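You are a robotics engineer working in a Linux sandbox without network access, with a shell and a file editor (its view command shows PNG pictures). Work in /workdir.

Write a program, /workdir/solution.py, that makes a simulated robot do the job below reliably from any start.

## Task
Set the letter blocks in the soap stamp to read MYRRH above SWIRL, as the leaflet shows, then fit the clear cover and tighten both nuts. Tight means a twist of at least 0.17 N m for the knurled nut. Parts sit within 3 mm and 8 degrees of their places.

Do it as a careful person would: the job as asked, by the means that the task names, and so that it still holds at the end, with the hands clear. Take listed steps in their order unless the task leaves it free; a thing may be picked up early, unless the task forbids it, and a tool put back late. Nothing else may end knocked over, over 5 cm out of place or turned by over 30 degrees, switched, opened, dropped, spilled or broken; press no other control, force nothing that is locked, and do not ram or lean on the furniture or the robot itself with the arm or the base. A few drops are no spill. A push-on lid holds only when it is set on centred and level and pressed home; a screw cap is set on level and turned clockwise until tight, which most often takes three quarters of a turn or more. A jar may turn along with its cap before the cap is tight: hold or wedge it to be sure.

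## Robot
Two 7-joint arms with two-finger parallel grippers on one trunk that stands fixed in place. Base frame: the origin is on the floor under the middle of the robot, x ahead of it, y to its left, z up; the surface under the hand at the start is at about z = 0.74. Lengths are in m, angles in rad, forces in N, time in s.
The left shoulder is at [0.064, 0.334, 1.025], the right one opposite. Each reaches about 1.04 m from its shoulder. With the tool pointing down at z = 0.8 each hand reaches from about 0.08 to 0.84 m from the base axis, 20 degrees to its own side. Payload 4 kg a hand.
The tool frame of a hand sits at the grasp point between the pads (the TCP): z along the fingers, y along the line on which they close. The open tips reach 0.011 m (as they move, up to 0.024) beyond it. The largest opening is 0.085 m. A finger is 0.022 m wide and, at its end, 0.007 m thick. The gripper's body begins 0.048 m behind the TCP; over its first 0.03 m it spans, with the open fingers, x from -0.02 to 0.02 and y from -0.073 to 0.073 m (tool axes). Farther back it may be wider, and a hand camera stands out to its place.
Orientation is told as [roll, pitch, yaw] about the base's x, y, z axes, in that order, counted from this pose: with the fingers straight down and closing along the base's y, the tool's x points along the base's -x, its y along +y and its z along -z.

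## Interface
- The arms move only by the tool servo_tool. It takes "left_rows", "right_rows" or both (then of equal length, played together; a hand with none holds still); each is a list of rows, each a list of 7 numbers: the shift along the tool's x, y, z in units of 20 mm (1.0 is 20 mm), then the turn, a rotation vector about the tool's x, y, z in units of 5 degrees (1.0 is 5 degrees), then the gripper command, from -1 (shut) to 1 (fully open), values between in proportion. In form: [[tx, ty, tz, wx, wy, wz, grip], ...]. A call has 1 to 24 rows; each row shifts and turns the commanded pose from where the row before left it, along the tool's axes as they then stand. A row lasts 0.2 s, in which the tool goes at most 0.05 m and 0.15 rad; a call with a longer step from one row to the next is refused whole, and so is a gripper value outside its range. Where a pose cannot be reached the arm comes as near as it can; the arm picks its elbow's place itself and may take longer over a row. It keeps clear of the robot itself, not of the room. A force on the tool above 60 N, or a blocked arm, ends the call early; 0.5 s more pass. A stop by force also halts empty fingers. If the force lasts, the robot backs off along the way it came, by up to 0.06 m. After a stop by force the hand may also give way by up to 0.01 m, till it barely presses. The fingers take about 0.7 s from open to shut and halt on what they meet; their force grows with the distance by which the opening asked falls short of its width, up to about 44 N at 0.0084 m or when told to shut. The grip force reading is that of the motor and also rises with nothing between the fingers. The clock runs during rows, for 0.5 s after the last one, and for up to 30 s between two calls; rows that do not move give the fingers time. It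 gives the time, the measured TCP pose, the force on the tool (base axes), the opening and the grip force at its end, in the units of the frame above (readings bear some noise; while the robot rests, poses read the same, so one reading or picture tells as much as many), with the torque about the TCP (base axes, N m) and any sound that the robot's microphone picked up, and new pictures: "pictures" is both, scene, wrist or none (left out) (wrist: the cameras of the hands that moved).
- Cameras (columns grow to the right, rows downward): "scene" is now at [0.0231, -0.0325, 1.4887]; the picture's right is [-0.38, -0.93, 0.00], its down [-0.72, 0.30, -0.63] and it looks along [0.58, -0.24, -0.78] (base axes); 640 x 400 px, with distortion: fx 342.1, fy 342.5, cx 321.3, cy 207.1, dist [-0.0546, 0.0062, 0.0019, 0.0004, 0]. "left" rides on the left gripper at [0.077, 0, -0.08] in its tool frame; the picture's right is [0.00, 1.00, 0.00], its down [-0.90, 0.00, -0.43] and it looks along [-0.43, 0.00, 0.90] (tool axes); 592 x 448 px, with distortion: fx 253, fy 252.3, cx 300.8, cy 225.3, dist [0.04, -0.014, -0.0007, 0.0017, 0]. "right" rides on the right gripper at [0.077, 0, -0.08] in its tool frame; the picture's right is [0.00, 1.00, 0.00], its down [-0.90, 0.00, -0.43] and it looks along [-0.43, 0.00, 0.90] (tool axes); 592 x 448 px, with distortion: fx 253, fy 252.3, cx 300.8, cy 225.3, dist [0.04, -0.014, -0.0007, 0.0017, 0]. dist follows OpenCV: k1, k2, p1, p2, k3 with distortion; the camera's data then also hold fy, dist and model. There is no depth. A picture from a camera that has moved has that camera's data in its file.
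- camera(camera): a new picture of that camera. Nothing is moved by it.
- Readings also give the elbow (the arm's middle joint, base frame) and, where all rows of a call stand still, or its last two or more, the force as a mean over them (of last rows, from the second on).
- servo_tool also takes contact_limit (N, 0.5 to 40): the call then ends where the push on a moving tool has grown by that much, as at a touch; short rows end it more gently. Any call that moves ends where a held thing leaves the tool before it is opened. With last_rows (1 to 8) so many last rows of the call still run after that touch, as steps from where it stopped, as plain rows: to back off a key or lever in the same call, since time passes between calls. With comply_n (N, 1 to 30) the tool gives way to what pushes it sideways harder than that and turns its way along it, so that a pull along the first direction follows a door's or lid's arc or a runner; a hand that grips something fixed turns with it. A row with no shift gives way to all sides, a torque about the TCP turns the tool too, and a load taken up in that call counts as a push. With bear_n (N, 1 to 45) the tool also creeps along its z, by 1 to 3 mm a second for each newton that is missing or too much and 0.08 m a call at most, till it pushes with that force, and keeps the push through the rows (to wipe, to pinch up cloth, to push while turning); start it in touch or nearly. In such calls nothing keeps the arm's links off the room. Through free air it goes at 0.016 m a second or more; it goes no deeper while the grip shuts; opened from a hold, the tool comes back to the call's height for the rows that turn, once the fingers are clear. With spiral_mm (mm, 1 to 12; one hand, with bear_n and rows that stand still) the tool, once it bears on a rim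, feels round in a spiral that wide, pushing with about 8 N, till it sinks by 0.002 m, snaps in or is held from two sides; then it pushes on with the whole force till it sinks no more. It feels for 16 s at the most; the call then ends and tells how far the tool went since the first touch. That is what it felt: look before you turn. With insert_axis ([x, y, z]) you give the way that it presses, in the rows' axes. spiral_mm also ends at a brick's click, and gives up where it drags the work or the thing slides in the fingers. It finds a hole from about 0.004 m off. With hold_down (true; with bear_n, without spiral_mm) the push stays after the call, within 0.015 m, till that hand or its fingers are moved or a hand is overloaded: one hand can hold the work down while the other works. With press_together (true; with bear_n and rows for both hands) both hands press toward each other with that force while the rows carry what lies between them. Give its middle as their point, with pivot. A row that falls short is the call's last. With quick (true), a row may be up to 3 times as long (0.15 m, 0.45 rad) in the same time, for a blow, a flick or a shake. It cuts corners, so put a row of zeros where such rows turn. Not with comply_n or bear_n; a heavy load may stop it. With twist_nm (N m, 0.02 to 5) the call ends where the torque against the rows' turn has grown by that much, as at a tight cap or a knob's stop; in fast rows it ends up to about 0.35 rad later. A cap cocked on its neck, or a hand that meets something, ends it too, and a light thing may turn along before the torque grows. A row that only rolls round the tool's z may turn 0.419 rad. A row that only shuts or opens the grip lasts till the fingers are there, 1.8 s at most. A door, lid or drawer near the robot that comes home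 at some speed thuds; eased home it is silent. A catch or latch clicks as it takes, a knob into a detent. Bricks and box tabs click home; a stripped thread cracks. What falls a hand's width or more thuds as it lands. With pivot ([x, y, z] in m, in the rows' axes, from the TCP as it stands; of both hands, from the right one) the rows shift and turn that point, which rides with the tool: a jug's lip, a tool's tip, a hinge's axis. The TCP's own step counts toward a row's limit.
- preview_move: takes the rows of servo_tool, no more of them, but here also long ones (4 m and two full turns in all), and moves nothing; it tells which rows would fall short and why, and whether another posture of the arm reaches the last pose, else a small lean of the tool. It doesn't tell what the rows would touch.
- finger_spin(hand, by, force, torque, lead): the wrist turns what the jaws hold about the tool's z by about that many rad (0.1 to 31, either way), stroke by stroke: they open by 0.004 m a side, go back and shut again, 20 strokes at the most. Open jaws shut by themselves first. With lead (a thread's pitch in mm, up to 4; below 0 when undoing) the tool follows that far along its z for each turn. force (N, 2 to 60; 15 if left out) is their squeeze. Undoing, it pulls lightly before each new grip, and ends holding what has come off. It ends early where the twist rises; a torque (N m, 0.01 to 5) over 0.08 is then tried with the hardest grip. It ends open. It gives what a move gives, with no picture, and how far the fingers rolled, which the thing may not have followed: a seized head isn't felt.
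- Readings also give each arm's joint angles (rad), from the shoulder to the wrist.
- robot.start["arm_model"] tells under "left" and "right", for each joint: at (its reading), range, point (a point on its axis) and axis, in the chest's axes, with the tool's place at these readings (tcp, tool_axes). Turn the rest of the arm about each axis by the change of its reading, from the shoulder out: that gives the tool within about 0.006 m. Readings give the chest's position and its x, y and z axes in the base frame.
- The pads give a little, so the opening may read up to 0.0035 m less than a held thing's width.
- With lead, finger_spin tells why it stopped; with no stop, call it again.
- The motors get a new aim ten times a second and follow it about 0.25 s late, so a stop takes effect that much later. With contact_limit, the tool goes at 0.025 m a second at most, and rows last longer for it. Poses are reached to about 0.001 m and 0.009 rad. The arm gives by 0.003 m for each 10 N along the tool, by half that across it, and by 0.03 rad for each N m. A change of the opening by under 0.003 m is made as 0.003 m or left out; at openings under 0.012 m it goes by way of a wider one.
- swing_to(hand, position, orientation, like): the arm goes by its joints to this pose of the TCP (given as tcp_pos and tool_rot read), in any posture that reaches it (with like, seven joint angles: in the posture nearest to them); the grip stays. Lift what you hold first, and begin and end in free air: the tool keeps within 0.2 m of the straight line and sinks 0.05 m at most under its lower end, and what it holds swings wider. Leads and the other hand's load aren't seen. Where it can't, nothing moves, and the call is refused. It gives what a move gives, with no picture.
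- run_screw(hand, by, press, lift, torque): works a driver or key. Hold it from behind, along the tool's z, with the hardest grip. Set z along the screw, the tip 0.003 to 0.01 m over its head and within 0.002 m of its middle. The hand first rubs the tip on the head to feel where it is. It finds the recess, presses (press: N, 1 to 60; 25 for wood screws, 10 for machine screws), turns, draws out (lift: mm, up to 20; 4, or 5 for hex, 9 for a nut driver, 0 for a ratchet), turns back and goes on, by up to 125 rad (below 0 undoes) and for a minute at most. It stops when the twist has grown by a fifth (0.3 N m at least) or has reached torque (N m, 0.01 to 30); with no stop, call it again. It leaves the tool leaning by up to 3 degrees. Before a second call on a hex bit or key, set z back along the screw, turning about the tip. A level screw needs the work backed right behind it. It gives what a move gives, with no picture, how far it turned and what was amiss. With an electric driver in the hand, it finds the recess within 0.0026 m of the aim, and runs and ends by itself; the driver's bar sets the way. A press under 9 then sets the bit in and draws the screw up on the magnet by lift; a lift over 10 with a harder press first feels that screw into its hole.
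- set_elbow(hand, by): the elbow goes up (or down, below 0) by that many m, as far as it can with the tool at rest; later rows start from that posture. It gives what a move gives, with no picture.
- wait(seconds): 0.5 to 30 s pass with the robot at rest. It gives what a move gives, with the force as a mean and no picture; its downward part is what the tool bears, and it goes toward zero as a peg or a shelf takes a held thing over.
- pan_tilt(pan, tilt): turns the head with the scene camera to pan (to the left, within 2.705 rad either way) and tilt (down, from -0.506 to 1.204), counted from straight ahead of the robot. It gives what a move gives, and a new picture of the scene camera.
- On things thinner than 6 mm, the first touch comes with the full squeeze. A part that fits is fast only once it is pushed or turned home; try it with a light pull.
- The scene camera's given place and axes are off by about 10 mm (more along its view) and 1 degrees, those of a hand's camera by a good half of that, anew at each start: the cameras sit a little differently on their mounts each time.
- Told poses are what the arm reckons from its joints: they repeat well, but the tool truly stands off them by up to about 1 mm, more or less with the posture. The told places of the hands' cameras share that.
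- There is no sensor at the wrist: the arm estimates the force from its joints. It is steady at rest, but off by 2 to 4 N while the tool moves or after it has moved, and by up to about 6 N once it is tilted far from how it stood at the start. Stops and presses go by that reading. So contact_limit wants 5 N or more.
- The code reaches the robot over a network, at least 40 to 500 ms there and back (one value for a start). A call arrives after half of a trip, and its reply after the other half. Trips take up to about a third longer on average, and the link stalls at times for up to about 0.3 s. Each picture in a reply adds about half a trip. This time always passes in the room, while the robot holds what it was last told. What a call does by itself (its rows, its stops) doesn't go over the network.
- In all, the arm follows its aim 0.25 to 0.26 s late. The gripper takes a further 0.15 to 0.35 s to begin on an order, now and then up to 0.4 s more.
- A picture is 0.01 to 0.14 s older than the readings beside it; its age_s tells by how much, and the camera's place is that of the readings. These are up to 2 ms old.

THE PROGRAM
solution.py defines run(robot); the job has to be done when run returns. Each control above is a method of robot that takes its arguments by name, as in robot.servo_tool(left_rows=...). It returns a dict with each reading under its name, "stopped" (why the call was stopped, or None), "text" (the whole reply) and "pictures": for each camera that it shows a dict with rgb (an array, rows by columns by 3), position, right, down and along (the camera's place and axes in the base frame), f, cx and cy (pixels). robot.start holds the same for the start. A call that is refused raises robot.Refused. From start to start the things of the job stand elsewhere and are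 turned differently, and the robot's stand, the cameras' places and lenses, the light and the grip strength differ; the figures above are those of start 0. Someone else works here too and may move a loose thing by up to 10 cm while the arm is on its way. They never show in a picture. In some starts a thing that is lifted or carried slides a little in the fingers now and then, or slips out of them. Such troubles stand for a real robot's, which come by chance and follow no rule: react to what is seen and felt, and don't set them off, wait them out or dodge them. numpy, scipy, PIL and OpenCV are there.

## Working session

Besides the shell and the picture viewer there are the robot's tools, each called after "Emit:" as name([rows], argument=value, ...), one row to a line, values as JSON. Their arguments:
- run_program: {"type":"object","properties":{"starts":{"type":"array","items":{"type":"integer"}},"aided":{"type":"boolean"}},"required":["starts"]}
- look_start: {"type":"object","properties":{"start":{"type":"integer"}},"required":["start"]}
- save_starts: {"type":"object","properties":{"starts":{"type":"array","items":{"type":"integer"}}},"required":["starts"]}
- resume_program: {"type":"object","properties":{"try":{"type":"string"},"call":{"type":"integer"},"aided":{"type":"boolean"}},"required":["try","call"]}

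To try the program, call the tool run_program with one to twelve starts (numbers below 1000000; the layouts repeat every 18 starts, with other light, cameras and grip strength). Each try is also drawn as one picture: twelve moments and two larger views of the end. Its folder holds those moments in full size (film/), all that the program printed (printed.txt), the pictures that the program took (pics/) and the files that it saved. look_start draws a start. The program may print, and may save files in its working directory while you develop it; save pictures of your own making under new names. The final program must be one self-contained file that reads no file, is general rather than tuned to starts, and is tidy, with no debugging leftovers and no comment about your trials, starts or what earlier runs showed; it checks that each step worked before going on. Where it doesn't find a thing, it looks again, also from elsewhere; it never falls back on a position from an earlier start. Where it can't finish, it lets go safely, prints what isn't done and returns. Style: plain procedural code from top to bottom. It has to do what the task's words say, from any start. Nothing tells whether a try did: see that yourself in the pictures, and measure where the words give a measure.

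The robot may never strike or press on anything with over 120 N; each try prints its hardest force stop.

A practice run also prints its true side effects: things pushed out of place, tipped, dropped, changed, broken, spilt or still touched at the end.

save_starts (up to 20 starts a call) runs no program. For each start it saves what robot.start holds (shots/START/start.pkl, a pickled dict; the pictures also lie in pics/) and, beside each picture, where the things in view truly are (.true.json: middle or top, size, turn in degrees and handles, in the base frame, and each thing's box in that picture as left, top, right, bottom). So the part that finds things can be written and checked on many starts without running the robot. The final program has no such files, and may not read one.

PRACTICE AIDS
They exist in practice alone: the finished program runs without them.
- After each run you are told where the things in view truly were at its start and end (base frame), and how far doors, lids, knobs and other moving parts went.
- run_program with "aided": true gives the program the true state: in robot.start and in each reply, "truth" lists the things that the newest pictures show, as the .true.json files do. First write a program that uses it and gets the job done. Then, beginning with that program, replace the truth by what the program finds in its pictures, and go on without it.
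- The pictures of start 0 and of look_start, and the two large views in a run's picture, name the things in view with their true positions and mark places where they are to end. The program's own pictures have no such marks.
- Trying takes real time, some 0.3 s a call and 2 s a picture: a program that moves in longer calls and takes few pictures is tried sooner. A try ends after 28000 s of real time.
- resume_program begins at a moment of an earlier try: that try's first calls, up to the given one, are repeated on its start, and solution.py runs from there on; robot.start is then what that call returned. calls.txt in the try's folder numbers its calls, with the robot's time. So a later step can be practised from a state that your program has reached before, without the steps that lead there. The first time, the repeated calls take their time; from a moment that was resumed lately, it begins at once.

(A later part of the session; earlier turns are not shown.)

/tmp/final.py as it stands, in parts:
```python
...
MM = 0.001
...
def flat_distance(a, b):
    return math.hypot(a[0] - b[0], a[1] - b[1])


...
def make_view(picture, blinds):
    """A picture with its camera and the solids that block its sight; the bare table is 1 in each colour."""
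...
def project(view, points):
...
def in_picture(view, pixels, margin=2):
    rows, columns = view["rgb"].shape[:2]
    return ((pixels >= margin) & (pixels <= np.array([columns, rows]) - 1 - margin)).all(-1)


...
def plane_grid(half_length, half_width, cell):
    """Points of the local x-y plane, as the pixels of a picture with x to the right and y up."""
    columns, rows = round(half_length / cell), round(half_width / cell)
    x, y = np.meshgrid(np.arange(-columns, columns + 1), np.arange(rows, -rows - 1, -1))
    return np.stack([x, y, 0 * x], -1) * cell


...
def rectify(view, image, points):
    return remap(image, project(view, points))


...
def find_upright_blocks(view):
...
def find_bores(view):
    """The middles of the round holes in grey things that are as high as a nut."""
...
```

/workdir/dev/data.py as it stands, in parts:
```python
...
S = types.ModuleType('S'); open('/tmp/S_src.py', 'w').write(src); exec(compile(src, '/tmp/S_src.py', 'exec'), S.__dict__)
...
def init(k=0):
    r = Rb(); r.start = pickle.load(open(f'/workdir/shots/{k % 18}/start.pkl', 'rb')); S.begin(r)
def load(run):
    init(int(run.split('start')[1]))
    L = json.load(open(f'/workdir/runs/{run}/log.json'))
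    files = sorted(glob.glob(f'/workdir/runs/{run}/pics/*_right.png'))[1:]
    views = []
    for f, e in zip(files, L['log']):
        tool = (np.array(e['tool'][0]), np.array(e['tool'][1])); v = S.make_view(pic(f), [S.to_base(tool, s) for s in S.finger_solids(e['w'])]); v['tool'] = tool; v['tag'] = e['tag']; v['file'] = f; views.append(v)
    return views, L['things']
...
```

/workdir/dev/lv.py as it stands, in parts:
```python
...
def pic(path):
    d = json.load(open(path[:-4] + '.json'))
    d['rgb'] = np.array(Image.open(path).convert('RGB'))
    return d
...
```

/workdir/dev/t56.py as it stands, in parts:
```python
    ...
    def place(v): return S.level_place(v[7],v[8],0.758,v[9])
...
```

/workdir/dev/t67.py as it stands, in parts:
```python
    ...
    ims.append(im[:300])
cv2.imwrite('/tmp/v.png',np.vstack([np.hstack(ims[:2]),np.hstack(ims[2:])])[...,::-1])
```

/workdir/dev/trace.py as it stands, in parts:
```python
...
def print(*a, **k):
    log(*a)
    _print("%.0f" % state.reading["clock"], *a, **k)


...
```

Emit:
run_program(starts=[53,54,55,56,57,58,59,60,61,62,63,64])

```text
start 53: the program ran to its end; ended at 1064 s after 299 calls; force stops 0; side effects: none; picture: runs/046_start53/film.png
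truly, at the start (base frame, m): stamp body middle [0.55, -0.293, 0.768], turned -99.0 degrees; letter m block middle [0.474, -0.075, 0.754], turned -93.0 degrees; letter y block middle [0.728, -0.659, 0.754], turned -99.0 degrees; letter r block middle [0.423, -0.315, 0.754], turned 114.0 degrees; letter r block middle [0.461, -0.641, 0.754], turned 8.0 degrees; letter h block middle [0.448, -0.234, 0.754], turned 157.0 degrees; letter s block middle [0.368, -0.459, 0.754], turned 6.0 degrees; letter w block middle [0.471, -0.346, 0.754], turned -80.0 degrees; letter i block middle [0.727, -0.418, 0.754], turned -175.0 degrees; letter r block middle [0.414, -0.176, 0.754], turned 22.0 degrees; letter l block middle [0.436, 0.023, 0.754], turned 92.0 degrees; stamp cover middle [0.69, -0.3, 0.755], turned -112.0 degrees; knurled nut middle [0.357, -0.139, 0.748], turned 80.0 degrees; knurled nut middle [0.466, -0.439, 0.748], turned -171.0 degrees; letter u block middle [0.56, -0.482, 0.759], turned -90.0 degrees; spacer ring middle [0.491, 0.113, 0.745], turned -90.0 degrees
truly, at the end (base frame, m): stamp body middle [0.386, -0.219, 0.768], turned -90.0 degrees; letter m block middle [0.403, -0.186, 0.76], turned -90.0 degrees; letter y block middle [0.403, -0.202, 0.76], turned -90.0 degrees; letter r block middle [0.404, -0.219, 0.76], turned -90.0 degrees; letter r block middle [0.368, -0.236, 0.76], turned -90.0 degrees; letter h block middle [0.404, -0.252, 0.76], turned -90.0 degrees; letter s block middle [0.367, -0.186, 0.76], turned -91.0 degrees; letter w block middle [0.368, -0.202, 0.76], turned -89.0 degrees; letter i block middle [0.367, -0.219, 0.76], turned -90.0 degrees; letter r block middle [0.404, -0.235, 0.76], turned -89.0 degrees; letter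 l block middle [0.368, -0.252, 0.76], turned -90.0 degrees; stamp cover middle [0.386, -0.218, 0.79], turned -90.0 degrees; knurled nut middle [0.385, -0.161, 0.791], turned 16.0 degrees; knurled nut middle [0.386, -0.277, 0.791], turned 6.0 degrees; letter t block middle [0.56, -0.436, 0.759], turned -90.0 degrees; letter u block middle [0.56, -0.482, 0.759], turned -90.0 degrees
Done: the stamp reads MYRRH above SWIRL, the cover is on and both nuts are tight.

start 54: the program ran to its end; ended at 1035 s after 295 calls; force stops 0; side effects: none; picture: runs/046_start54/film.png
truly, at the start (base frame, m): stamp body middle [0.488, -0.262, 0.768], turned -21.0 degrees; letter m block middle [0.68, -0.195, 0.754], turned 168.0 degrees; letter y block middle [0.734, -0.374, 0.754], turned 18.0 degrees; letter r block middle [0.744, -0.456, 0.754], turned 25.0 degrees; letter r block middle [0.701, -0.648, 0.754], turned 122.0 degrees; letter h block middle [0.417, -0.171, 0.754], turned -96.0 degrees; letter s block middle [0.355, -0.43, 0.754], turned -54.0 degrees; letter w block middle [0.708, -0.564, 0.754], turned 44.0 degrees; letter i block middle [0.688, -0.151, 0.754], turned -100.0 degrees; letter r block middle [0.485, -0.545, 0.754], turned -85.0 degrees; letter l block middle [0.722, -0.199, 0.754], turned -143.0 degrees; stamp cover middle [0.618, -0.302, 0.755], turned -91.0 degrees; knurled nut middle [0.737, -0.125, 0.748], turned 18.0 degrees; knurled nut middle [0.476, -0.355, 0.748], turned -34.0 degrees; letter u block middle [0.56, -0.482, 0.759], turned -90.0 degrees; letter holder middle [0.588, -0.505, 0.748], turned -90.0 degrees
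truly, at the end (base frame, m): stamp body middle [0.386, -0.219, 0.768], turned 91.0 degrees; letter m block middle [0.403, -0.186, 0.76], turned -89.0 degrees; letter y block middle [0.403, -0.203, 0.76], turned -89.0 degrees; letter r block middle [0.404, -0.236, 0.76], turned -89.0 degrees; letter r block middle [0.368, -0.236, 0.76], turned -89.0 degrees; letter h block middle [0.404, -0.252, 0.76], turned -89.0 degrees; letter s block middle [0.367, -0.187, 0.76], turned -89.0 degrees; letter w block middle [0.367, -0.203, 0.76], turned -89.0 degrees; letter i block middle [0.367, -0.219, 0.76], turned -90.0 degrees; letter r block middle [0.404, -0.219, 0.76], turned -89.0 degrees; letter l block middle [0.368, -0.252, 0.76], turned -89.0 degrees; stamp cover middle [0.385, -0.219, 0.79], turned 90.0 degrees; knurled nut middle [0.386, -0.277, 0.791], turned 75.0 degrees; knurled nut middle [0.385, -0.161, 0.791], turned -45.0 degrees; letter t block middle [0.56, -0.436, 0.759], turned -90.0 degrees; letter u block middle [0.56, -0.482, 0.759], turned -90.0 degrees
Done: the stamp reads MYRRH above SWIRL, the cover is on and both nuts are tight.

start 55: the program ran to its end; ended at 1137 s after 327 calls; force stops 0; side effects: none; picture: runs/046_start55/film.png
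truly, at the start (base frame, m): stamp body middle [0.468, -0.24, 0.768], turned 95.0 degrees; letter m block middle [0.56, -0.121, 0.754], turned 136.0 degrees; letter y block middle [0.685, -0.684, 0.754], turned 77.0 degrees; letter r block middle [0.719, -0.559, 0.754], turned -5.0 degrees; letter r block middle [0.601, -0.336, 0.754], turned -168.0 degrees; letter h block middle [0.73, -0.046, 0.754], turned 128.0 degrees; letter s block middle [0.822, -0.54, 0.754], turned 93.0 degrees; letter w block middle [0.532, -0.379, 0.754], turned 51.0 degrees; letter i block middle [0.759, -0.182, 0.754], turned -97.0 degrees; letter r block middle [0.534, -0.561, 0.754], turned -149.0 degrees; letter l block middle [0.758, -0.117, 0.754], turned 105.0 degrees; stamp cover middle [0.705, -0.277, 0.755], turned -1.0 degrees; knurled nut middle [0.731, -0.402, 0.748], turned -133.0 degrees; knurled nut middle [0.513, -0.61, 0.748], turned -62.0 degrees; letter u block middle [0.61, -0.482, 0.759], turned -90.0 degrees; letter t block middle [0.61, -0.436, 0.759], turned -90.0 degrees
truly, at the end (base frame, m): stamp body middle [0.385, -0.221, 0.768], turned 90.0 degrees; letter m block middle [0.403, -0.188, 0.76], turned -90.0 degrees; letter y block middle [0.403, -0.204, 0.76], turned -90.0 degrees; letter r block middle [0.367, -0.238, 0.76], turned -90.0 degrees; letter r block middle [0.403, -0.221, 0.76], turned -90.0 degrees; letter h block middle [0.403, -0.254, 0.76], turned -90.0 degrees; letter s block middle [0.367, -0.188, 0.76], turned -90.0 degrees; letter w block middle [0.367, -0.205, 0.76], turned -90.0 degrees; letter i block middle [0.367, -0.221, 0.76], turned -90.0 degrees; letter r block middle [0.403, -0.237, 0.76], turned -90.0 degrees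; letter l block middle [0.367, -0.254, 0.76], turned -90.0 degrees; stamp cover middle [0.385, -0.221, 0.79], turned -90.0 degrees; knurled nut middle [0.385, -0.163, 0.791], turned -134.0 degrees; knurled nut middle [0.385, -0.279, 0.791], turned 116.0 degrees; letter t block middle [0.61, -0.436, 0.759], turned -90.0 degrees; spacer ring middle [0.546, 0.17, 0.745], turned -90.0 degrees
Done: the stamp reads MYRRH above SWIRL, the cover is on and both nuts are tight.

start 56: the program ran to its end; ended at 1172 s after 347 calls; force stops 0; side effects: none; picture: runs/046_start56/film.png
truly, at the start (base frame, m): stamp body middle [0.408, -0.416, 0.768], turned 101.0 degrees; letter m block middle [0.507, -0.272, 0.754], turned 74.0 degrees; letter y block middle [0.54, -0.456, 0.754], turned 168.0 degrees; letter r block middle [0.717, -0.46, 0.754], turned -17.0 degrees; letter r block middle [0.512, -0.593, 0.754], turned 25.0 degrees; letter h block middle [0.708, -0.172, 0.754], turned -88.0 degrees; letter s block middle [0.5, -0.461, 0.754], turned 107.0 degrees; letter w block middle [0.776, -0.658, 0.754], turned 142.0 degrees; letter i block middle [0.718, -0.416, 0.754], turned -19.0 degrees; letter r block middle [0.438, -0.255, 0.754], turned 39.0 degrees; letter l block middle [0.541, -0.374, 0.754], turned -9.0 degrees; stamp cover middle [0.633, -0.381, 0.755], turned 91.0 degrees; knurled nut middle [0.492, -0.333, 0.748], turned 4.0 degrees; knurled nut middle [0.407, -0.65, 0.748], turned -88.0 degrees; spacer ring middle [0.491, 0.013, 0.745], turned -90.0 degrees; letter t block middle [0.56, -0.536, 0.759], turned -90.0 degrees
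truly, at the end (base frame, m): stamp body middle [0.385, -0.218, 0.768], turned 90.0 degrees; letter m block middle [0.403, -0.186, 0.76], turned -90.0 degrees; letter y block middle [0.403, -0.202, 0.76], turned -90.0 degrees; letter r block middle [0.367, -0.235, 0.76], turned -90.0 degrees; letter r block middle [0.403, -0.235, 0.76], turned -91.0 degrees; letter h block middle [0.403, -0.252, 0.76], turned -91.0 degrees; letter s block middle [0.368, -0.185, 0.76], turned -90.0 degrees; letter w block middle [0.367, -0.202, 0.76], turned -90.0 degrees; letter i block middle [0.367, -0.218, 0.76], turned -90.0 degrees; letter r block middle [0.403, -0.219, 0.76], turned -90.0 degrees; letter l block middle [0.367, -0.251, 0.76], turned -91.0 degrees; stamp cover middle [0.385, -0.218, 0.79], turned 90.0 degrees; knurled nut middle [0.386, -0.16, 0.791], turned 3.0 degrees; knurled nut middle [0.385, -0.276, 0.791], turned 87.0 degrees; dish slat middle [0.508, 0.42, 0.744], turned -88.0 degrees; dowelled rail middle [0.578, 0.22, 0.799], turned -90.0 degrees
Trying again to set H in socket 5: the part slipped out of the fingers.
Trying again to set I in socket 8: the fingers did not close on the part as they should.
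Done: the stamp reads MYRRH above SWIRL, the cover is on and both nuts are tight.

start 57: the program ran to its end; ended at 1147 s after 328 calls; force stops 0; side effects: none; picture: runs/046_start57/film.png
truly, at the start (base frame, m): stamp body middle [0.478, -0.341, 0.768], turned 89.0 degrees; letter m block middle [0.711, -0.241, 0.754], turned 90.0 degrees; letter y block middle [0.677, -0.639, 0.754], turned 177.0 degrees; letter r block middle [0.45, -0.615, 0.754], turned 135.0 degrees; letter r block middle [0.711, -0.487, 0.754], turned 169.0 degrees; letter h block middle [0.467, -0.233, 0.754], turned 122.0 degrees; letter s block middle [0.736, -0.632, 0.754], turned 83.0 degrees; letter w block middle [0.427, -0.449, 0.754], turned 57.0 degrees; letter i block middle [0.698, -0.087, 0.754], turned 127.0 degrees; letter r block middle [0.386, -0.454, 0.754], turned -163.0 degrees; letter l block middle [0.372, -0.146, 0.754], turned 140.0 degrees; stamp cover middle [0.646, -0.36, 0.755], turned -88.0 degrees; knurled nut middle [0.408, -0.091, 0.748], turned 178.0 degrees; knurled nut middle [0.796, -0.586, 0.748], turned -83.0 degrees; letter u block middle [0.56, -0.532, 0.759], turned -90.0 degrees; letter t block middle [0.56, -0.486, 0.759], turned -90.0 degrees
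truly, at the end (base frame, m): stamp body middle [0.386, -0.219, 0.768], turned 90.0 degrees; letter m block middle [0.403, -0.186, 0.76], turned -90.0 degrees; letter y block middle [0.403, -0.202, 0.76], turned -90.0 degrees; letter r block middle [0.367, -0.235, 0.76], turned -90.0 degrees; letter r block middle [0.403, -0.236, 0.76], turned -90.0 degrees; letter h block middle [0.404, -0.252, 0.76], turned -90.0 degrees; letter s block middle [0.368, -0.186, 0.76], turned -90.0 degrees; letter w block middle [0.368, -0.202, 0.76], turned -90.0 degrees; letter i block middle [0.367, -0.219, 0.76], turned -90.0 degrees; letter r block middle [0.403, -0.219, 0.76], turned -90.0 degrees; letter l block middle [0.368, -0.252, 0.76], turned -90.0 degrees; stamp cover middle [0.386, -0.219, 0.79], turned -90.0 degrees; knurled nut middle [0.386, -0.161, 0.791], turned 175.0 degrees; knurled nut middle [0.386, -0.277, 0.791], turned 124.0 degrees; letter t block middle [0.56, -0.486, 0.759], turned -90.0 degrees; dowelled rail middle [0.578, 0.27, 0.799], turned -90.0 degrees
Trying again to tighten nut 1: the fingers did not close on the part as they should.
Done: the stamp reads MYRRH above SWIRL, the cover is on and both nuts are tight.

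start 58: the program ran to its end; ended at 1261 s after 404 calls; force stops 0; side effects: none; picture: runs/046_start58/film.png
truly, at the start (base frame, m): stamp body middle [0.538, -0.408, 0.768], turned -90.0 degrees; letter m block middle [0.421, -0.211, 0.754], turned -12.0 degrees; letter y block middle [0.456, -0.539, 0.754], turned -124.0 degrees; letter r block middle [0.405, -0.727, 0.754], turned -15.0 degrees; letter r block middle [0.454, -0.432, 0.754], turned -84.0 degrees; letter h block middle [0.697, -0.243, 0.754], turned -39.0 degrees; letter s block middle [0.532, -0.719, 0.749], turned -57.0 degrees; letter w block middle [0.672, -0.638, 0.754], turned -43.0 degrees; letter i block middle [0.471, -0.111, 0.754], turned -46.0 degrees; letter r block middle [0.724, -0.668, 0.754], turned -72.0 degrees; letter l block middle [0.431, -0.322, 0.754], turned -95.0 degrees; stamp cover middle [0.646, -0.403, 0.755], turned -92.0 degrees; knurled nut middle [0.634, -0.054, 0.748], turned -70.0 degrees; knurled nut middle [0.69, -0.709, 0.748], turned -101.0 degrees; letter a block middle [0.616, -0.126, 0.759], turned -90.0 degrees; letter e block middle [0.616, -0.172, 0.759], turned -90.0 degrees
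truly, at the end (base frame, m): stamp body middle [0.386, -0.22, 0.768], turned -89.0 degrees; letter m block middle [0.403, -0.187, 0.76], turned -89.0 degrees; letter y block middle [0.403, -0.203, 0.76], turned -90.0 degrees; letter r block middle [0.368, -0.236, 0.76], turned -90.0 degrees; letter r block middle [0.404, -0.22, 0.76], turned -89.0 degrees; letter h block middle [0.404, -0.253, 0.76], turned -89.0 degrees; letter s block middle [0.367, -0.187, 0.76], turned -90.0 degrees; letter w block middle [0.368, -0.204, 0.76], turned -89.0 degrees; letter i block middle [0.367, -0.22, 0.76], turned -89.0 degrees; letter r block middle [0.403, -0.236, 0.76], turned -90.0 degrees; letter l block middle [0.368, -0.253, 0.76], turned -89.0 degrees; stamp cover middle [0.386, -0.22, 0.79], turned -89.0 degrees; knurled nut middle [0.385, -0.162, 0.791], turned -70.0 degrees; knurled nut middle [0.386, -0.278, 0.791], turned 133.0 degrees; dish slat middle [0.508, 0.42, 0.744], turned -87.0 degrees; letter t block middle [0.551, -0.532, 0.759], turned -93.0 degrees
Trying again to set I in socket 8: the part slipped out of the fingers.
Done: the stamp reads MYRRH above SWIRL, the cover is on and both nuts are tight.

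start 59: the program ran to its end; ended at 1196 s after 337 calls; force stops 0; side effects: none; picture: runs/046_start59/film.png
truly, at the start (base frame, m): stamp body middle [0.617, -0.432, 0.768], turned -21.0 degrees; letter m block middle [0.5, -0.124, 0.754], turned 118.0 degrees; letter y block middle [0.478, -0.671, 0.754], turned 57.0 degrees; letter r block middle [0.782, -0.546, 0.754], turned -7.0 degrees; letter r block middle [0.751, -0.375, 0.754], turned -14.0 degrees; letter h block middle [0.726, -0.268, 0.754], turned -163.0 degrees; letter s block middle [0.565, -0.749, 0.754], turned 135.0 degrees; letter w block middle [0.703, -0.755, 0.754], turned 6.0 degrees; letter i block middle [0.768, -0.284, 0.754], turned 131.0 degrees; letter r block middle [0.445, -0.362, 0.754], turned -34.0 degrees; letter l block middle [0.609, -0.041, 0.754], turned 79.0 degrees; stamp cover middle [0.426, -0.221, 0.755], turned -25.0 degrees; knurled nut middle [0.555, -0.035, 0.748], turned -35.0 degrees; knurled nut middle [0.451, -0.552, 0.748], turned -102.0 degrees; letter u block middle [0.61, -0.582, 0.759], turned -90.0 degrees; letter t block middle [0.61, -0.536, 0.759], turned -90.0 degrees
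truly, at the end (base frame, m): stamp body middle [0.386, -0.22, 0.768], turned 90.0 degrees; letter m block middle [0.404, -0.187, 0.76], turned -90.0 degrees; letter y block middle [0.404, -0.203, 0.76], turned -90.0 degrees; letter r block middle [0.368, -0.236, 0.76], turned -90.0 degrees; letter r block middle [0.404, -0.22, 0.76], turned -90.0 degrees; letter h block middle [0.404, -0.253, 0.76], turned -90.0 degrees; letter s block middle [0.368, -0.187, 0.76], turned -90.0 degrees; letter w block middle [0.368, -0.203, 0.76], turned -90.0 degrees; letter i block middle [0.368, -0.22, 0.76], turned -90.0 degrees; letter r block middle [0.404, -0.236, 0.76], turned -90.0 degrees; letter l block middle [0.368, -0.252, 0.76], turned -90.0 degrees; stamp cover middle [0.386, -0.219, 0.79], turned 90.0 degrees; knurled nut middle [0.386, -0.162, 0.791], turned -39.0 degrees; knurled nut middle [0.386, -0.278, 0.791], turned 78.0 degrees; dish slat middle [0.558, 0.42, 0.744], turned -88.0 degrees; letter t block middle [0.61, -0.536, 0.759], turned -90.0 degrees
Trying again to set Y in socket 2: the fingers did not close on the part as they should.
Done: the stamp reads MYRRH above SWIRL, the cover is on and both nuts are tight.

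start 60: the program ran to its end; ended at 1232 s after 348 calls; force stops 0; side effects: none; picture: runs/046_start60/film.png
truly, at the start (base frame, m): stamp body middle [0.538, -0.25, 0.768], turned -90.0 degrees; letter m block middle [0.615, -0.192, 0.754], turned -177.0 degrees; letter y block middle [0.721, -0.508, 0.754], turned -131.0 degrees; letter r block middle [0.451, -0.439, 0.754], turned 168.0 degrees; letter r block middle [0.619, -0.235, 0.754], turned 140.0 degrees; letter h block middle [0.716, -0.085, 0.754], turned -1.0 degrees; letter s block middle [0.491, -0.469, 0.754], turned -119.0 degrees; letter w block middle [0.615, -0.3, 0.754], turned -110.0 degrees; letter i block middle [0.425, 0.047, 0.754], turned -3.0 degrees; letter r block middle [0.667, -0.513, 0.754], turned -144.0 degrees; letter l block middle [0.48, -0.086, 0.754], turned -37.0 degrees; stamp cover middle [0.686, -0.301, 0.755], turned -90.0 degrees; knurled nut middle [0.436, -0.281, 0.748], turned -172.0 degrees; knurled nut middle [0.392, -0.3, 0.748], turned 86.0 degrees; letter u block middle [0.56, -0.432, 0.759], turned -90.0 degrees; letter holder middle [0.588, -0.455, 0.748], turned -90.0 degrees
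truly, at the end (base frame, m): stamp body middle [0.384, -0.18, 0.768], turned 90.0 degrees; letter m block middle [0.402, -0.147, 0.76], turned -90.0 degrees; letter y block middle [0.402, -0.163, 0.76], turned -90.0 degrees; letter r block middle [0.402, -0.196, 0.76], turned -90.0 degrees; letter r block middle [0.402, -0.18, 0.76], turned -90.0 degrees; letter h block middle [0.402, -0.213, 0.76], turned -90.0 degrees; letter s block middle [0.366, -0.147, 0.76], turned -90.0 degrees; letter w block middle [0.366, -0.164, 0.76], turned -90.0 degrees; letter i block middle [0.366, -0.18, 0.76], turned -90.0 degrees; letter r block middle [0.366, -0.196, 0.76], turned -90.0 degrees; letter l block middle [0.366, -0.212, 0.76], turned -90.0 degrees; stamp cover middle [0.384, -0.18, 0.79], turned 90.0 degrees; knurled nut middle [0.384, -0.122, 0.791], turned 158.0 degrees; knurled nut middle [0.384, -0.238, 0.791], turned -133.0 degrees; spacer ring middle [0.496, 0.22, 0.745], turned -90.0 degrees; letter u block middle [0.56, -0.432, 0.759], turned -90.0 degrees
Done: the stamp reads MYRRH above SWIRL, the cover is on and both nuts are tight.

start 61: the program ran to its end; ended at 1080 s after 315 calls; force stops 0; side effects: none; picture: runs/046_start61/film.png
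truly, at the start (base frame, m): stamp body middle [0.538, -0.41, 0.768], turned -93.0 degrees; letter m block middle [0.412, -0.401, 0.754], turned 171.0 degrees; letter y block middle [0.364, -0.527, 0.754], turned 115.0 degrees; letter r block middle [0.685, -0.531, 0.754], turned 165.0 degrees; letter r block middle [0.621, -0.725, 0.754], turned 71.0 degrees; letter h block middle [0.541, -0.064, 0.754], turned -36.0 degrees; letter s block middle [0.447, -0.364, 0.754], turned -31.0 degrees; letter w block middle [0.618, -0.482, 0.754], turned 144.0 degrees; letter i block middle [0.407, -0.36, 0.754], turned 49.0 degrees; letter r block middle [0.627, -0.372, 0.754], turned -164.0 degrees; letter l block middle [0.477, -0.242, 0.754], turned -172.0 degrees; stamp cover middle [0.703, -0.296, 0.755], turned 76.0 degrees; knurled nut middle [0.792, -0.148, 0.748], turned 61.0 degrees; knurled nut middle [0.353, -0.589, 0.748], turned -28.0 degrees; letter t block middle [0.56, -0.536, 0.759], turned -90.0 degrees; letter u block middle [0.56, -0.582, 0.759], turned -90.0 degrees
truly, at the end (base frame, m): stamp body middle [0.385, -0.219, 0.768], turned -90.0 degrees; letter m block middle [0.403, -0.186, 0.76], turned -90.0 degrees; letter y block middle [0.403, -0.203, 0.76], turned -90.0 degrees; letter r block middle [0.403, -0.236, 0.76], turned -91.0 degrees; letter r block middle [0.367, -0.236, 0.76], turned -90.0 degrees; letter h block middle [0.403, -0.252, 0.76], turned -90.0 degrees; letter s block middle [0.367, -0.186, 0.76], turned -90.0 degrees; letter w block middle [0.367, -0.203, 0.76], turned -90.0 degrees; letter i block middle [0.367, -0.219, 0.76], turned -90.0 degrees; letter r block middle [0.403, -0.219, 0.76], turned -90.0 degrees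; letter l block middle [0.367, -0.252, 0.76], turned -90.0 degrees; stamp cover middle [0.386, -0.219, 0.79], turned 90.0 degrees; knurled nut middle [0.385, -0.277, 0.791], turned -84.0 degrees; knurled nut middle [0.385, -0.161, 0.791], turned -30.0 degrees; dish slat middle [0.508, 0.42, 0.744], turned -87.0 degrees; dowelled rail middle [0.578, 0.22, 0.799], turned -90.0 degrees
Trying again to set Y in socket 2: the fingers did not close on the part as they should.
Done: the stamp reads MYRRH above SWIRL, the cover is on and both nuts are tight.

start 62: the program ran to its end; ended at 1032 s after 330 calls; force stops 0; side effects: none; picture: runs/046_start62/film.png
truly, at the start (base frame, m): stamp body middle [0.599, -0.263, 0.768], turned -95.0 degrees; letter m block middle [0.752, -0.098, 0.754], turned 63.0 degrees; letter y block middle [0.413, -0.401, 0.754], turned -148.0 degrees; letter r block middle [0.751, -0.469, 0.754], turned -76.0 degrees; letter r block middle [0.518, -0.375, 0.754], turned -79.0 degrees; letter h block middle [0.739, -0.422, 0.754], turned -157.0 degrees; letter s block middle [0.482, -0.503, 0.754], turned -69.0 degrees; letter w block middle [0.439, -0.551, 0.754], turned 148.0 degrees; letter i block middle [0.78, -0.273, 0.754], turned -31.0 degrees; letter r block middle [0.719, -0.523, 0.754], turned 36.0 degrees; letter l block middle [0.499, -0.007, 0.754], turned 5.0 degrees; stamp cover middle [0.706, -0.268, 0.755], turned -98.0 degrees; knurled nut middle [0.778, -0.224, 0.748], turned -108.0 degrees; knurled nut middle [0.492, -0.248, 0.748], turned -33.0 degrees; letter o block middle [0.61, -0.114, 0.759], turned -90.0 degrees; letter n block middle [0.61, -0.068, 0.759], turned -90.0 degrees
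truly, at the end (base frame, m): stamp body middle [0.385, -0.22, 0.768], turned -90.0 degrees; letter m block middle [0.402, -0.188, 0.76], turned -90.0 degrees; letter y block middle [0.402, -0.204, 0.76], turned -90.0 degrees; letter r block middle [0.403, -0.237, 0.76], turned -90.0 degrees; letter r block middle [0.403, -0.221, 0.76], turned -90.0 degrees; letter h block middle [0.403, -0.254, 0.76], turned -90.0 degrees; letter s block middle [0.367, -0.188, 0.76], turned -90.0 degrees; letter w block middle [0.367, -0.204, 0.76], turned -90.0 degrees; letter i block middle [0.367, -0.22, 0.76], turned -90.0 degrees; letter r block middle [0.367, -0.237, 0.76], turned -90.0 degrees; letter l block middle [0.367, -0.253, 0.76], turned -90.0 degrees; stamp cover middle [0.386, -0.22, 0.79], turned -90.0 degrees; knurled nut middle [0.385, -0.278, 0.791], turned 103.0 degrees; knurled nut middle [0.385, -0.162, 0.791], turned -34.0 degrees; spacer ring middle [0.546, 0.22, 0.745], turned -90.0 degrees; letter u block middle [0.61, -0.432, 0.759], turned -90.0 degrees
Trying again to set W in socket 7: the fingers did not close on the part as they should.
Done: the stamp reads MYRRH above SWIRL, the cover is on and both nuts are tight.

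start 63: the program ran to its end; ended at 998 s after 285 calls; force stops 0; side effects: none; picture: runs/046_start63/film.png
truly, at the start (base frame, m): stamp body middle [0.368, -0.115, 0.768], turned -113.0 degrees; letter m block middle [0.6, -0.272, 0.754], turned 94.0 degrees; letter y block middle [0.566, -0.627, 0.754], turned 127.0 degrees; letter r block middle [0.65, -0.197, 0.754], turned 169.0 degrees; letter r block middle [0.545, -0.185, 0.754], turned 163.0 degrees; letter h block middle [0.427, 0.026, 0.754], turned 77.0 degrees; letter s block middle [0.554, -0.312, 0.754], turned -68.0 degrees; letter w block middle [0.707, -0.521, 0.754], turned 127.0 degrees; letter i block middle [0.673, -0.277, 0.754], turned -32.0 degrees; letter r block middle [0.389, -0.583, 0.754], turned 105.0 degrees; letter l block middle [0.477, -0.061, 0.754], turned -67.0 degrees; stamp cover middle [0.391, -0.411, 0.755], turned -105.0 degrees; knurled nut middle [0.587, -0.221, 0.748], turned 117.0 degrees; knurled nut middle [0.469, -0.22, 0.748], turned -69.0 degrees; letter n block middle [0.56, -0.068, 0.759], turned -90.0 degrees; letter o block middle [0.56, -0.114, 0.759], turned -90.0 degrees
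truly, at the end (base frame, m): stamp body middle [0.385, -0.22, 0.768], turned -89.0 degrees; letter m block middle [0.403, -0.187, 0.76], turned -89.0 degrees; letter y block middle [0.403, -0.203, 0.76], turned -89.0 degrees; letter r block middle [0.403, -0.236, 0.76], turned -89.0 degrees; letter r block middle [0.403, -0.219, 0.76], turned -89.0 degrees; letter h block middle [0.403, -0.252, 0.76], turned -89.0 degrees; letter s block middle [0.367, -0.187, 0.76], turned -89.0 degrees; letter w block middle [0.367, -0.203, 0.76], turned -89.0 degrees; letter i block middle [0.367, -0.22, 0.76], turned -89.0 degrees; letter r block middle [0.367, -0.236, 0.76], turned -89.0 degrees; letter l block middle [0.367, -0.253, 0.76], turned -89.0 degrees; stamp cover middle [0.386, -0.219, 0.79], turned -89.0 degrees; knurled nut middle [0.386, -0.278, 0.791], turned -65.0 degrees; knurled nut middle [0.384, -0.162, 0.791], turned -72.0 degrees; spacer ring middle [0.496, 0.22, 0.745], turned -90.0 degrees; letter u block middle [0.56, -0.432, 0.759], turned -90.0 degrees
Done: the stamp reads MYRRH above SWIRL, the cover is on and both nuts are tight.

start 64: the program ran to its end; ended at 1069 s after 341 calls; force stops 0; side effects: none; picture: runs/046_start64/film.png
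truly, at the start (base frame, m): stamp body middle [0.668, -0.225, 0.768], turned -85.0 degrees; letter m block middle [0.661, 0.082, 0.754], turned -22.0 degrees; letter y block middle [0.573, -0.256, 0.754], turned 165.0 degrees; letter r block middle [0.84, -0.174, 0.754], turned -127.0 degrees; letter r block middle [0.553, -0.171, 0.754], turned 179.0 degrees; letter h block middle [0.529, 0.062, 0.754], turned -170.0 degrees; letter s block middle [0.602, -0.425, 0.754], turned 49.0 degrees; letter w block middle [0.545, -0.462, 0.754], turned 46.0 degrees; letter i block middle [0.655, -0.337, 0.754], turned -153.0 degrees; letter r block middle [0.718, -0.593, 0.754], turned 27.0 degrees; letter l block middle [0.773, -0.081, 0.754], turned -64.0 degrees; stamp cover middle [0.763, -0.25, 0.755], turned -87.0 degrees; knurled nut middle [0.476, -0.057, 0.748], turned 168.0 degrees; knurled nut middle [0.847, -0.096, 0.748], turned -94.0 degrees; dish slat middle [0.608, 0.57, 0.744], turned -87.0 degrees; dish slat middle [0.665, 0.566, 0.744], turned -91.0 degrees
truly, at the end (base frame, m): stamp body middle [0.384, -0.22, 0.768], turned -89.0 degrees; letter m block middle [0.402, -0.187, 0.76], turned -89.0 degrees; letter y block middle [0.402, -0.203, 0.76], turned -89.0 degrees; letter r block middle [0.402, -0.236, 0.76], turned -89.0 degrees; letter r block middle [0.402, -0.219, 0.76], turned -90.0 degrees; letter h block middle [0.402, -0.253, 0.76], turned -90.0 degrees; letter s block middle [0.366, -0.187, 0.76], turned -89.0 degrees; letter w block middle [0.366, -0.204, 0.76], turned -89.0 degrees; letter i block middle [0.366, -0.22, 0.76], turned -89.0 degrees; letter r block middle [0.366, -0.236, 0.76], turned -89.0 degrees; letter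 l block middle [0.367, -0.253, 0.76], turned -89.0 degrees; stamp cover middle [0.384, -0.22, 0.79], turned -89.0 degrees; knurled nut middle [0.384, -0.162, 0.791], turned 164.0 degrees; knurled nut middle [0.385, -0.278, 0.791], turned 82.0 degrees; spacer ring middle [0.596, 0.22, 0.745], turned -90.0 degrees; spacer ring middle [0.591, 0.163, 0.745], turned -90.0 degrees
Trying again to fit the cover: the part slipped out of the fingers.
Done: the stamp reads MYRRH above SWIRL, the cover is on and both nuts are tight.
```

```bash
cd /workdir; ls runs/046_start58 | head; head -5 runs/046_start58/calls.txt | cut -c1-250; python3 - <<'EOF'
import json,glob
for k in (4,):
    for f in glob.glob(f'/workdir/shots/{k}/pics/*.true.json'):
        for t in json.load(open(f)) if isinstance(json.load(open(f)),list) else json.load(open(f)).get('things',[]):
            if 'holder' in str(t) or 'letter t' in str(t): print(f[-22:],t)
EOF
```

```text
calls.txt
film
film.png
pics
printed.txt
solution.py
1 8.1 s swing_to
2 14.7 s swing_to
3 14.9 s camera
4 17.6 s swing_to
5 17.8 s camera
```

View /workdir/runs/046_start58/film.png

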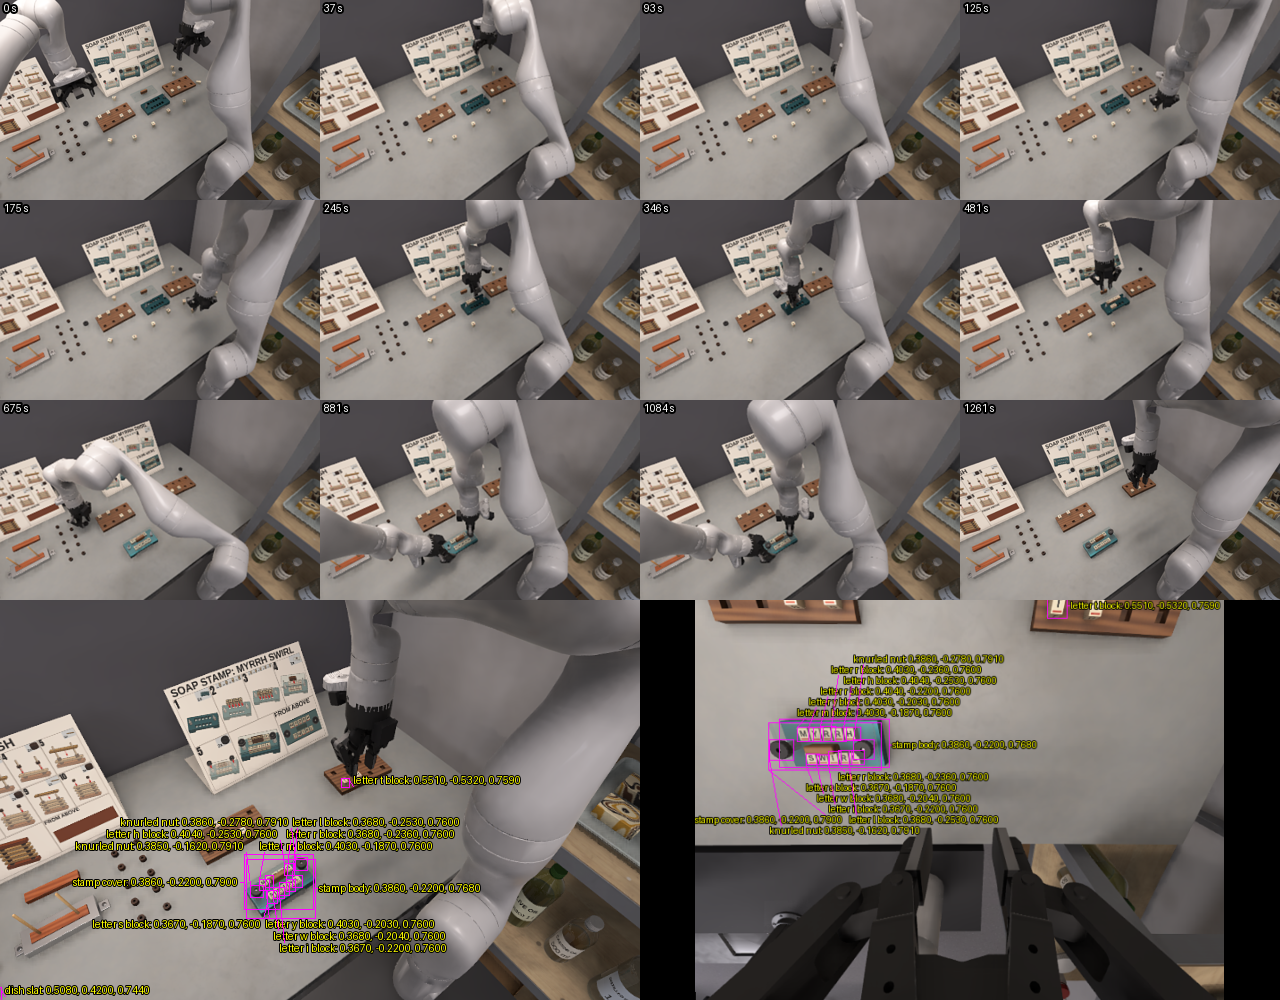

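```bash
cd /workdir/dev; ls ../runs/046_start58/pics | head -8; ls ../runs/046_start58/pics | wc -l; cat lv.py | head -30; cat > t68.py <<'EOF'
from data import *
init(58); MM=0.001
files=sorted(glob.glob('/workdir/runs/046_start58/pics/*_right.png'))[1:]
cams=[l.split()[:2] for l in open('/workdir/runs/046_start58/calls.txt') if 'camera' in l]
tiles=[]
for f,c in zip(files,cams):
    v=S.make_view(pic(f),[])
    g=S.plane_grid(0.09,0.15,0.001)+[0.59,-0.62,0.756]
    if S.in_picture(v,S.project(v,np.array([[0.56,-0.56,0.756],[0.6,-0.66,0.756]]))).all() and S.flat_distance(v['position'],[0.59,-0.62])<0.2:
        im=(S.rectify(v,v['rgb'],g)*150).clip(0,255).astype(np.uint8).copy()
        cv2.putText(im,c[1],(5,20),0,0.6,(255,0,0),2); tiles.append(im)
print(len(tiles))
tiles+= [0*tiles[0]]*(-len(tiles)%7)
cv2.imwrite('/tmp/v.png',np.vstack([np.hstack(tiles[i:i+7]) for i in range(0,len(tiles),7)])[...,::-1])
EOF
python3 t68.py
```

```text
000_left.json
000_left.png
000_right.json
000_right.png
000_scene.json
000_scene.png
005_right.json
005_right.png
168
import sys, json, glob, numpy as np, cv2
from PIL import Image
sys.path.insert(0, '/workdir')
def pic(path):
    d = json.load(open(path[:-4] + '.json'))
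    d['rgb'] = np.array(Image.open(path).convert('RGB'))
    return d
def view_of(S, path, width=0.037):
    d = pic(path)
    A = np.stack([d['right'], d['down'], d['along']], 1)
    C = np.array([[0, 1, 0], [-0.9, 0, -0.43], [-0.43, 0, 0.9]]).T
    C = S.Rotation.from_matrix(C).as_matrix()
    R = S.Rotation.from_matrix(A @ C.T).as_matrix()
    tool = (np.array(d['position']) - R @ [0.077, 0, -0.08], R)
    return S.make_view(d, tool, width)
6
```

View /tmp/v.png

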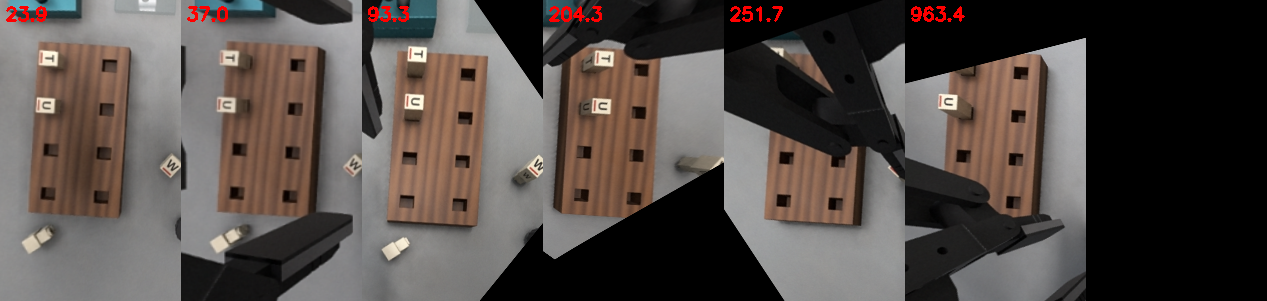

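```bash
cd /workdir/dev; cat > t69.py <<'EOF'
from data import *
for k,letter in ((56,'I'),(59,'Y'),(61,'Y'),(62,'W'),(57,'')):
    init(k)
    run=f'/workdir/runs/046_start{k}'
    files=sorted(glob.glob(run+'/pics/*_right.png'))[1:]
    cams=[l.split()[:2] for l in open(run+'/calls.txt') if 'camera' in l]
    last=[]; out=[]
    for f,c in zip(files,cams):
        if letter and float(c[1])>520: break
        v=S.make_view(pic(f),[])
        if letter: found=[b.place[0] for b in S.find_upright_blocks(v) if b.letter==letter]
        else: found=[b for b in S.find_bores(v)] if 400<float(c[1])<700 or float(c[1])<45 else []
        for p in found:
            if all(S.flat_distance(p,q)>0.02 for q in last):
                last.append(p); out.append('%s s: %s'%(c[1],p[:2].round(3)))
    print(k,letter or 'nut',' | '.join(out))
EOF
python3 t69.py
```

```text
56 I 31.6 s: [ 0.722 -0.411] | 403.2 s: [ 0.724 -0.347] | 439.4 s: [ 0.396 -0.415]
59 Y 21.2 s: [ 0.476 -0.681] | 140.1 s: [ 0.55  -0.614] | 179.3 s: [ 0.642 -0.452] | 225.4 s: [ 0.62  -0.457]
61 Y 20.8 s: [ 0.359 -0.522] | 145.2 s: [ 0.293 -0.47 ] | 177.3 s: [ 0.554 -0.401] | 266.2 s: [ 0.563 -0.383] | 470.0 s: [ 0.362 -0.233]
62 W 19.5 s: [ 0.432 -0.554] | 256.8 s: [ 0.47  -0.494] | 303.4 s: [ 0.581 -0.258] | 333.5 s: [ 0.574 -0.237] | 466.6 s: [ 0.394 -0.24 ]
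57 nut 15.0 s: [ 0.41  -0.095] | 24.5 s: [ 0.708 -0.502] | 24.5 s: [ 0.454 -0.612] | 30.5 s: [ 0.72  -0.232] | 30.5 s: [0.6   0.058] | 30.5 s: [0.553 0.062] | 30.5 s: [0.548 0.112] | 30.5 s: [0.497 0.057] | 33.2 s: [0.707 0.059] | 33.2 s: [0.704 0.114] | 36.1 s: [ 0.815 -0.479] | 38.8 s: [ 0.798 -0.589] | 412.8 s: [ 0.498 -0.271] | 445.2 s: [ 0.426 -0.472] | 455.2 s: [ 0.405 -0.495] | 460.5 s: [ 0.317 -0.229] | 468.8 s: [ 0.69  -0.257] | 479.1 s: [ 0.536 -0.465] | 479.1 s: [ 0.513 -0.232] | 479.1 s: [ 0.431 -0.232] | 489.4 s: [ 0.475 -0.394] | 489.4 s: [ 0.477 -0.264] | 493.4 s: [ 0.499 -0.381] | 535.4 s: [ 0.35  -0.085] | 535.4 s: [ 0.258 -0.132] | 535.4 s: [ 0.21  -0.092] | 539.8 s: [ 0.271 -0.334] | 539.8 s: [ 0.23  -0.219] | 539.8 s: [ 0.196 -0.168] | 561.2 s: [ 0.42  -0.253] | 561.2 s: [ 0.482 -0.22 ]
```

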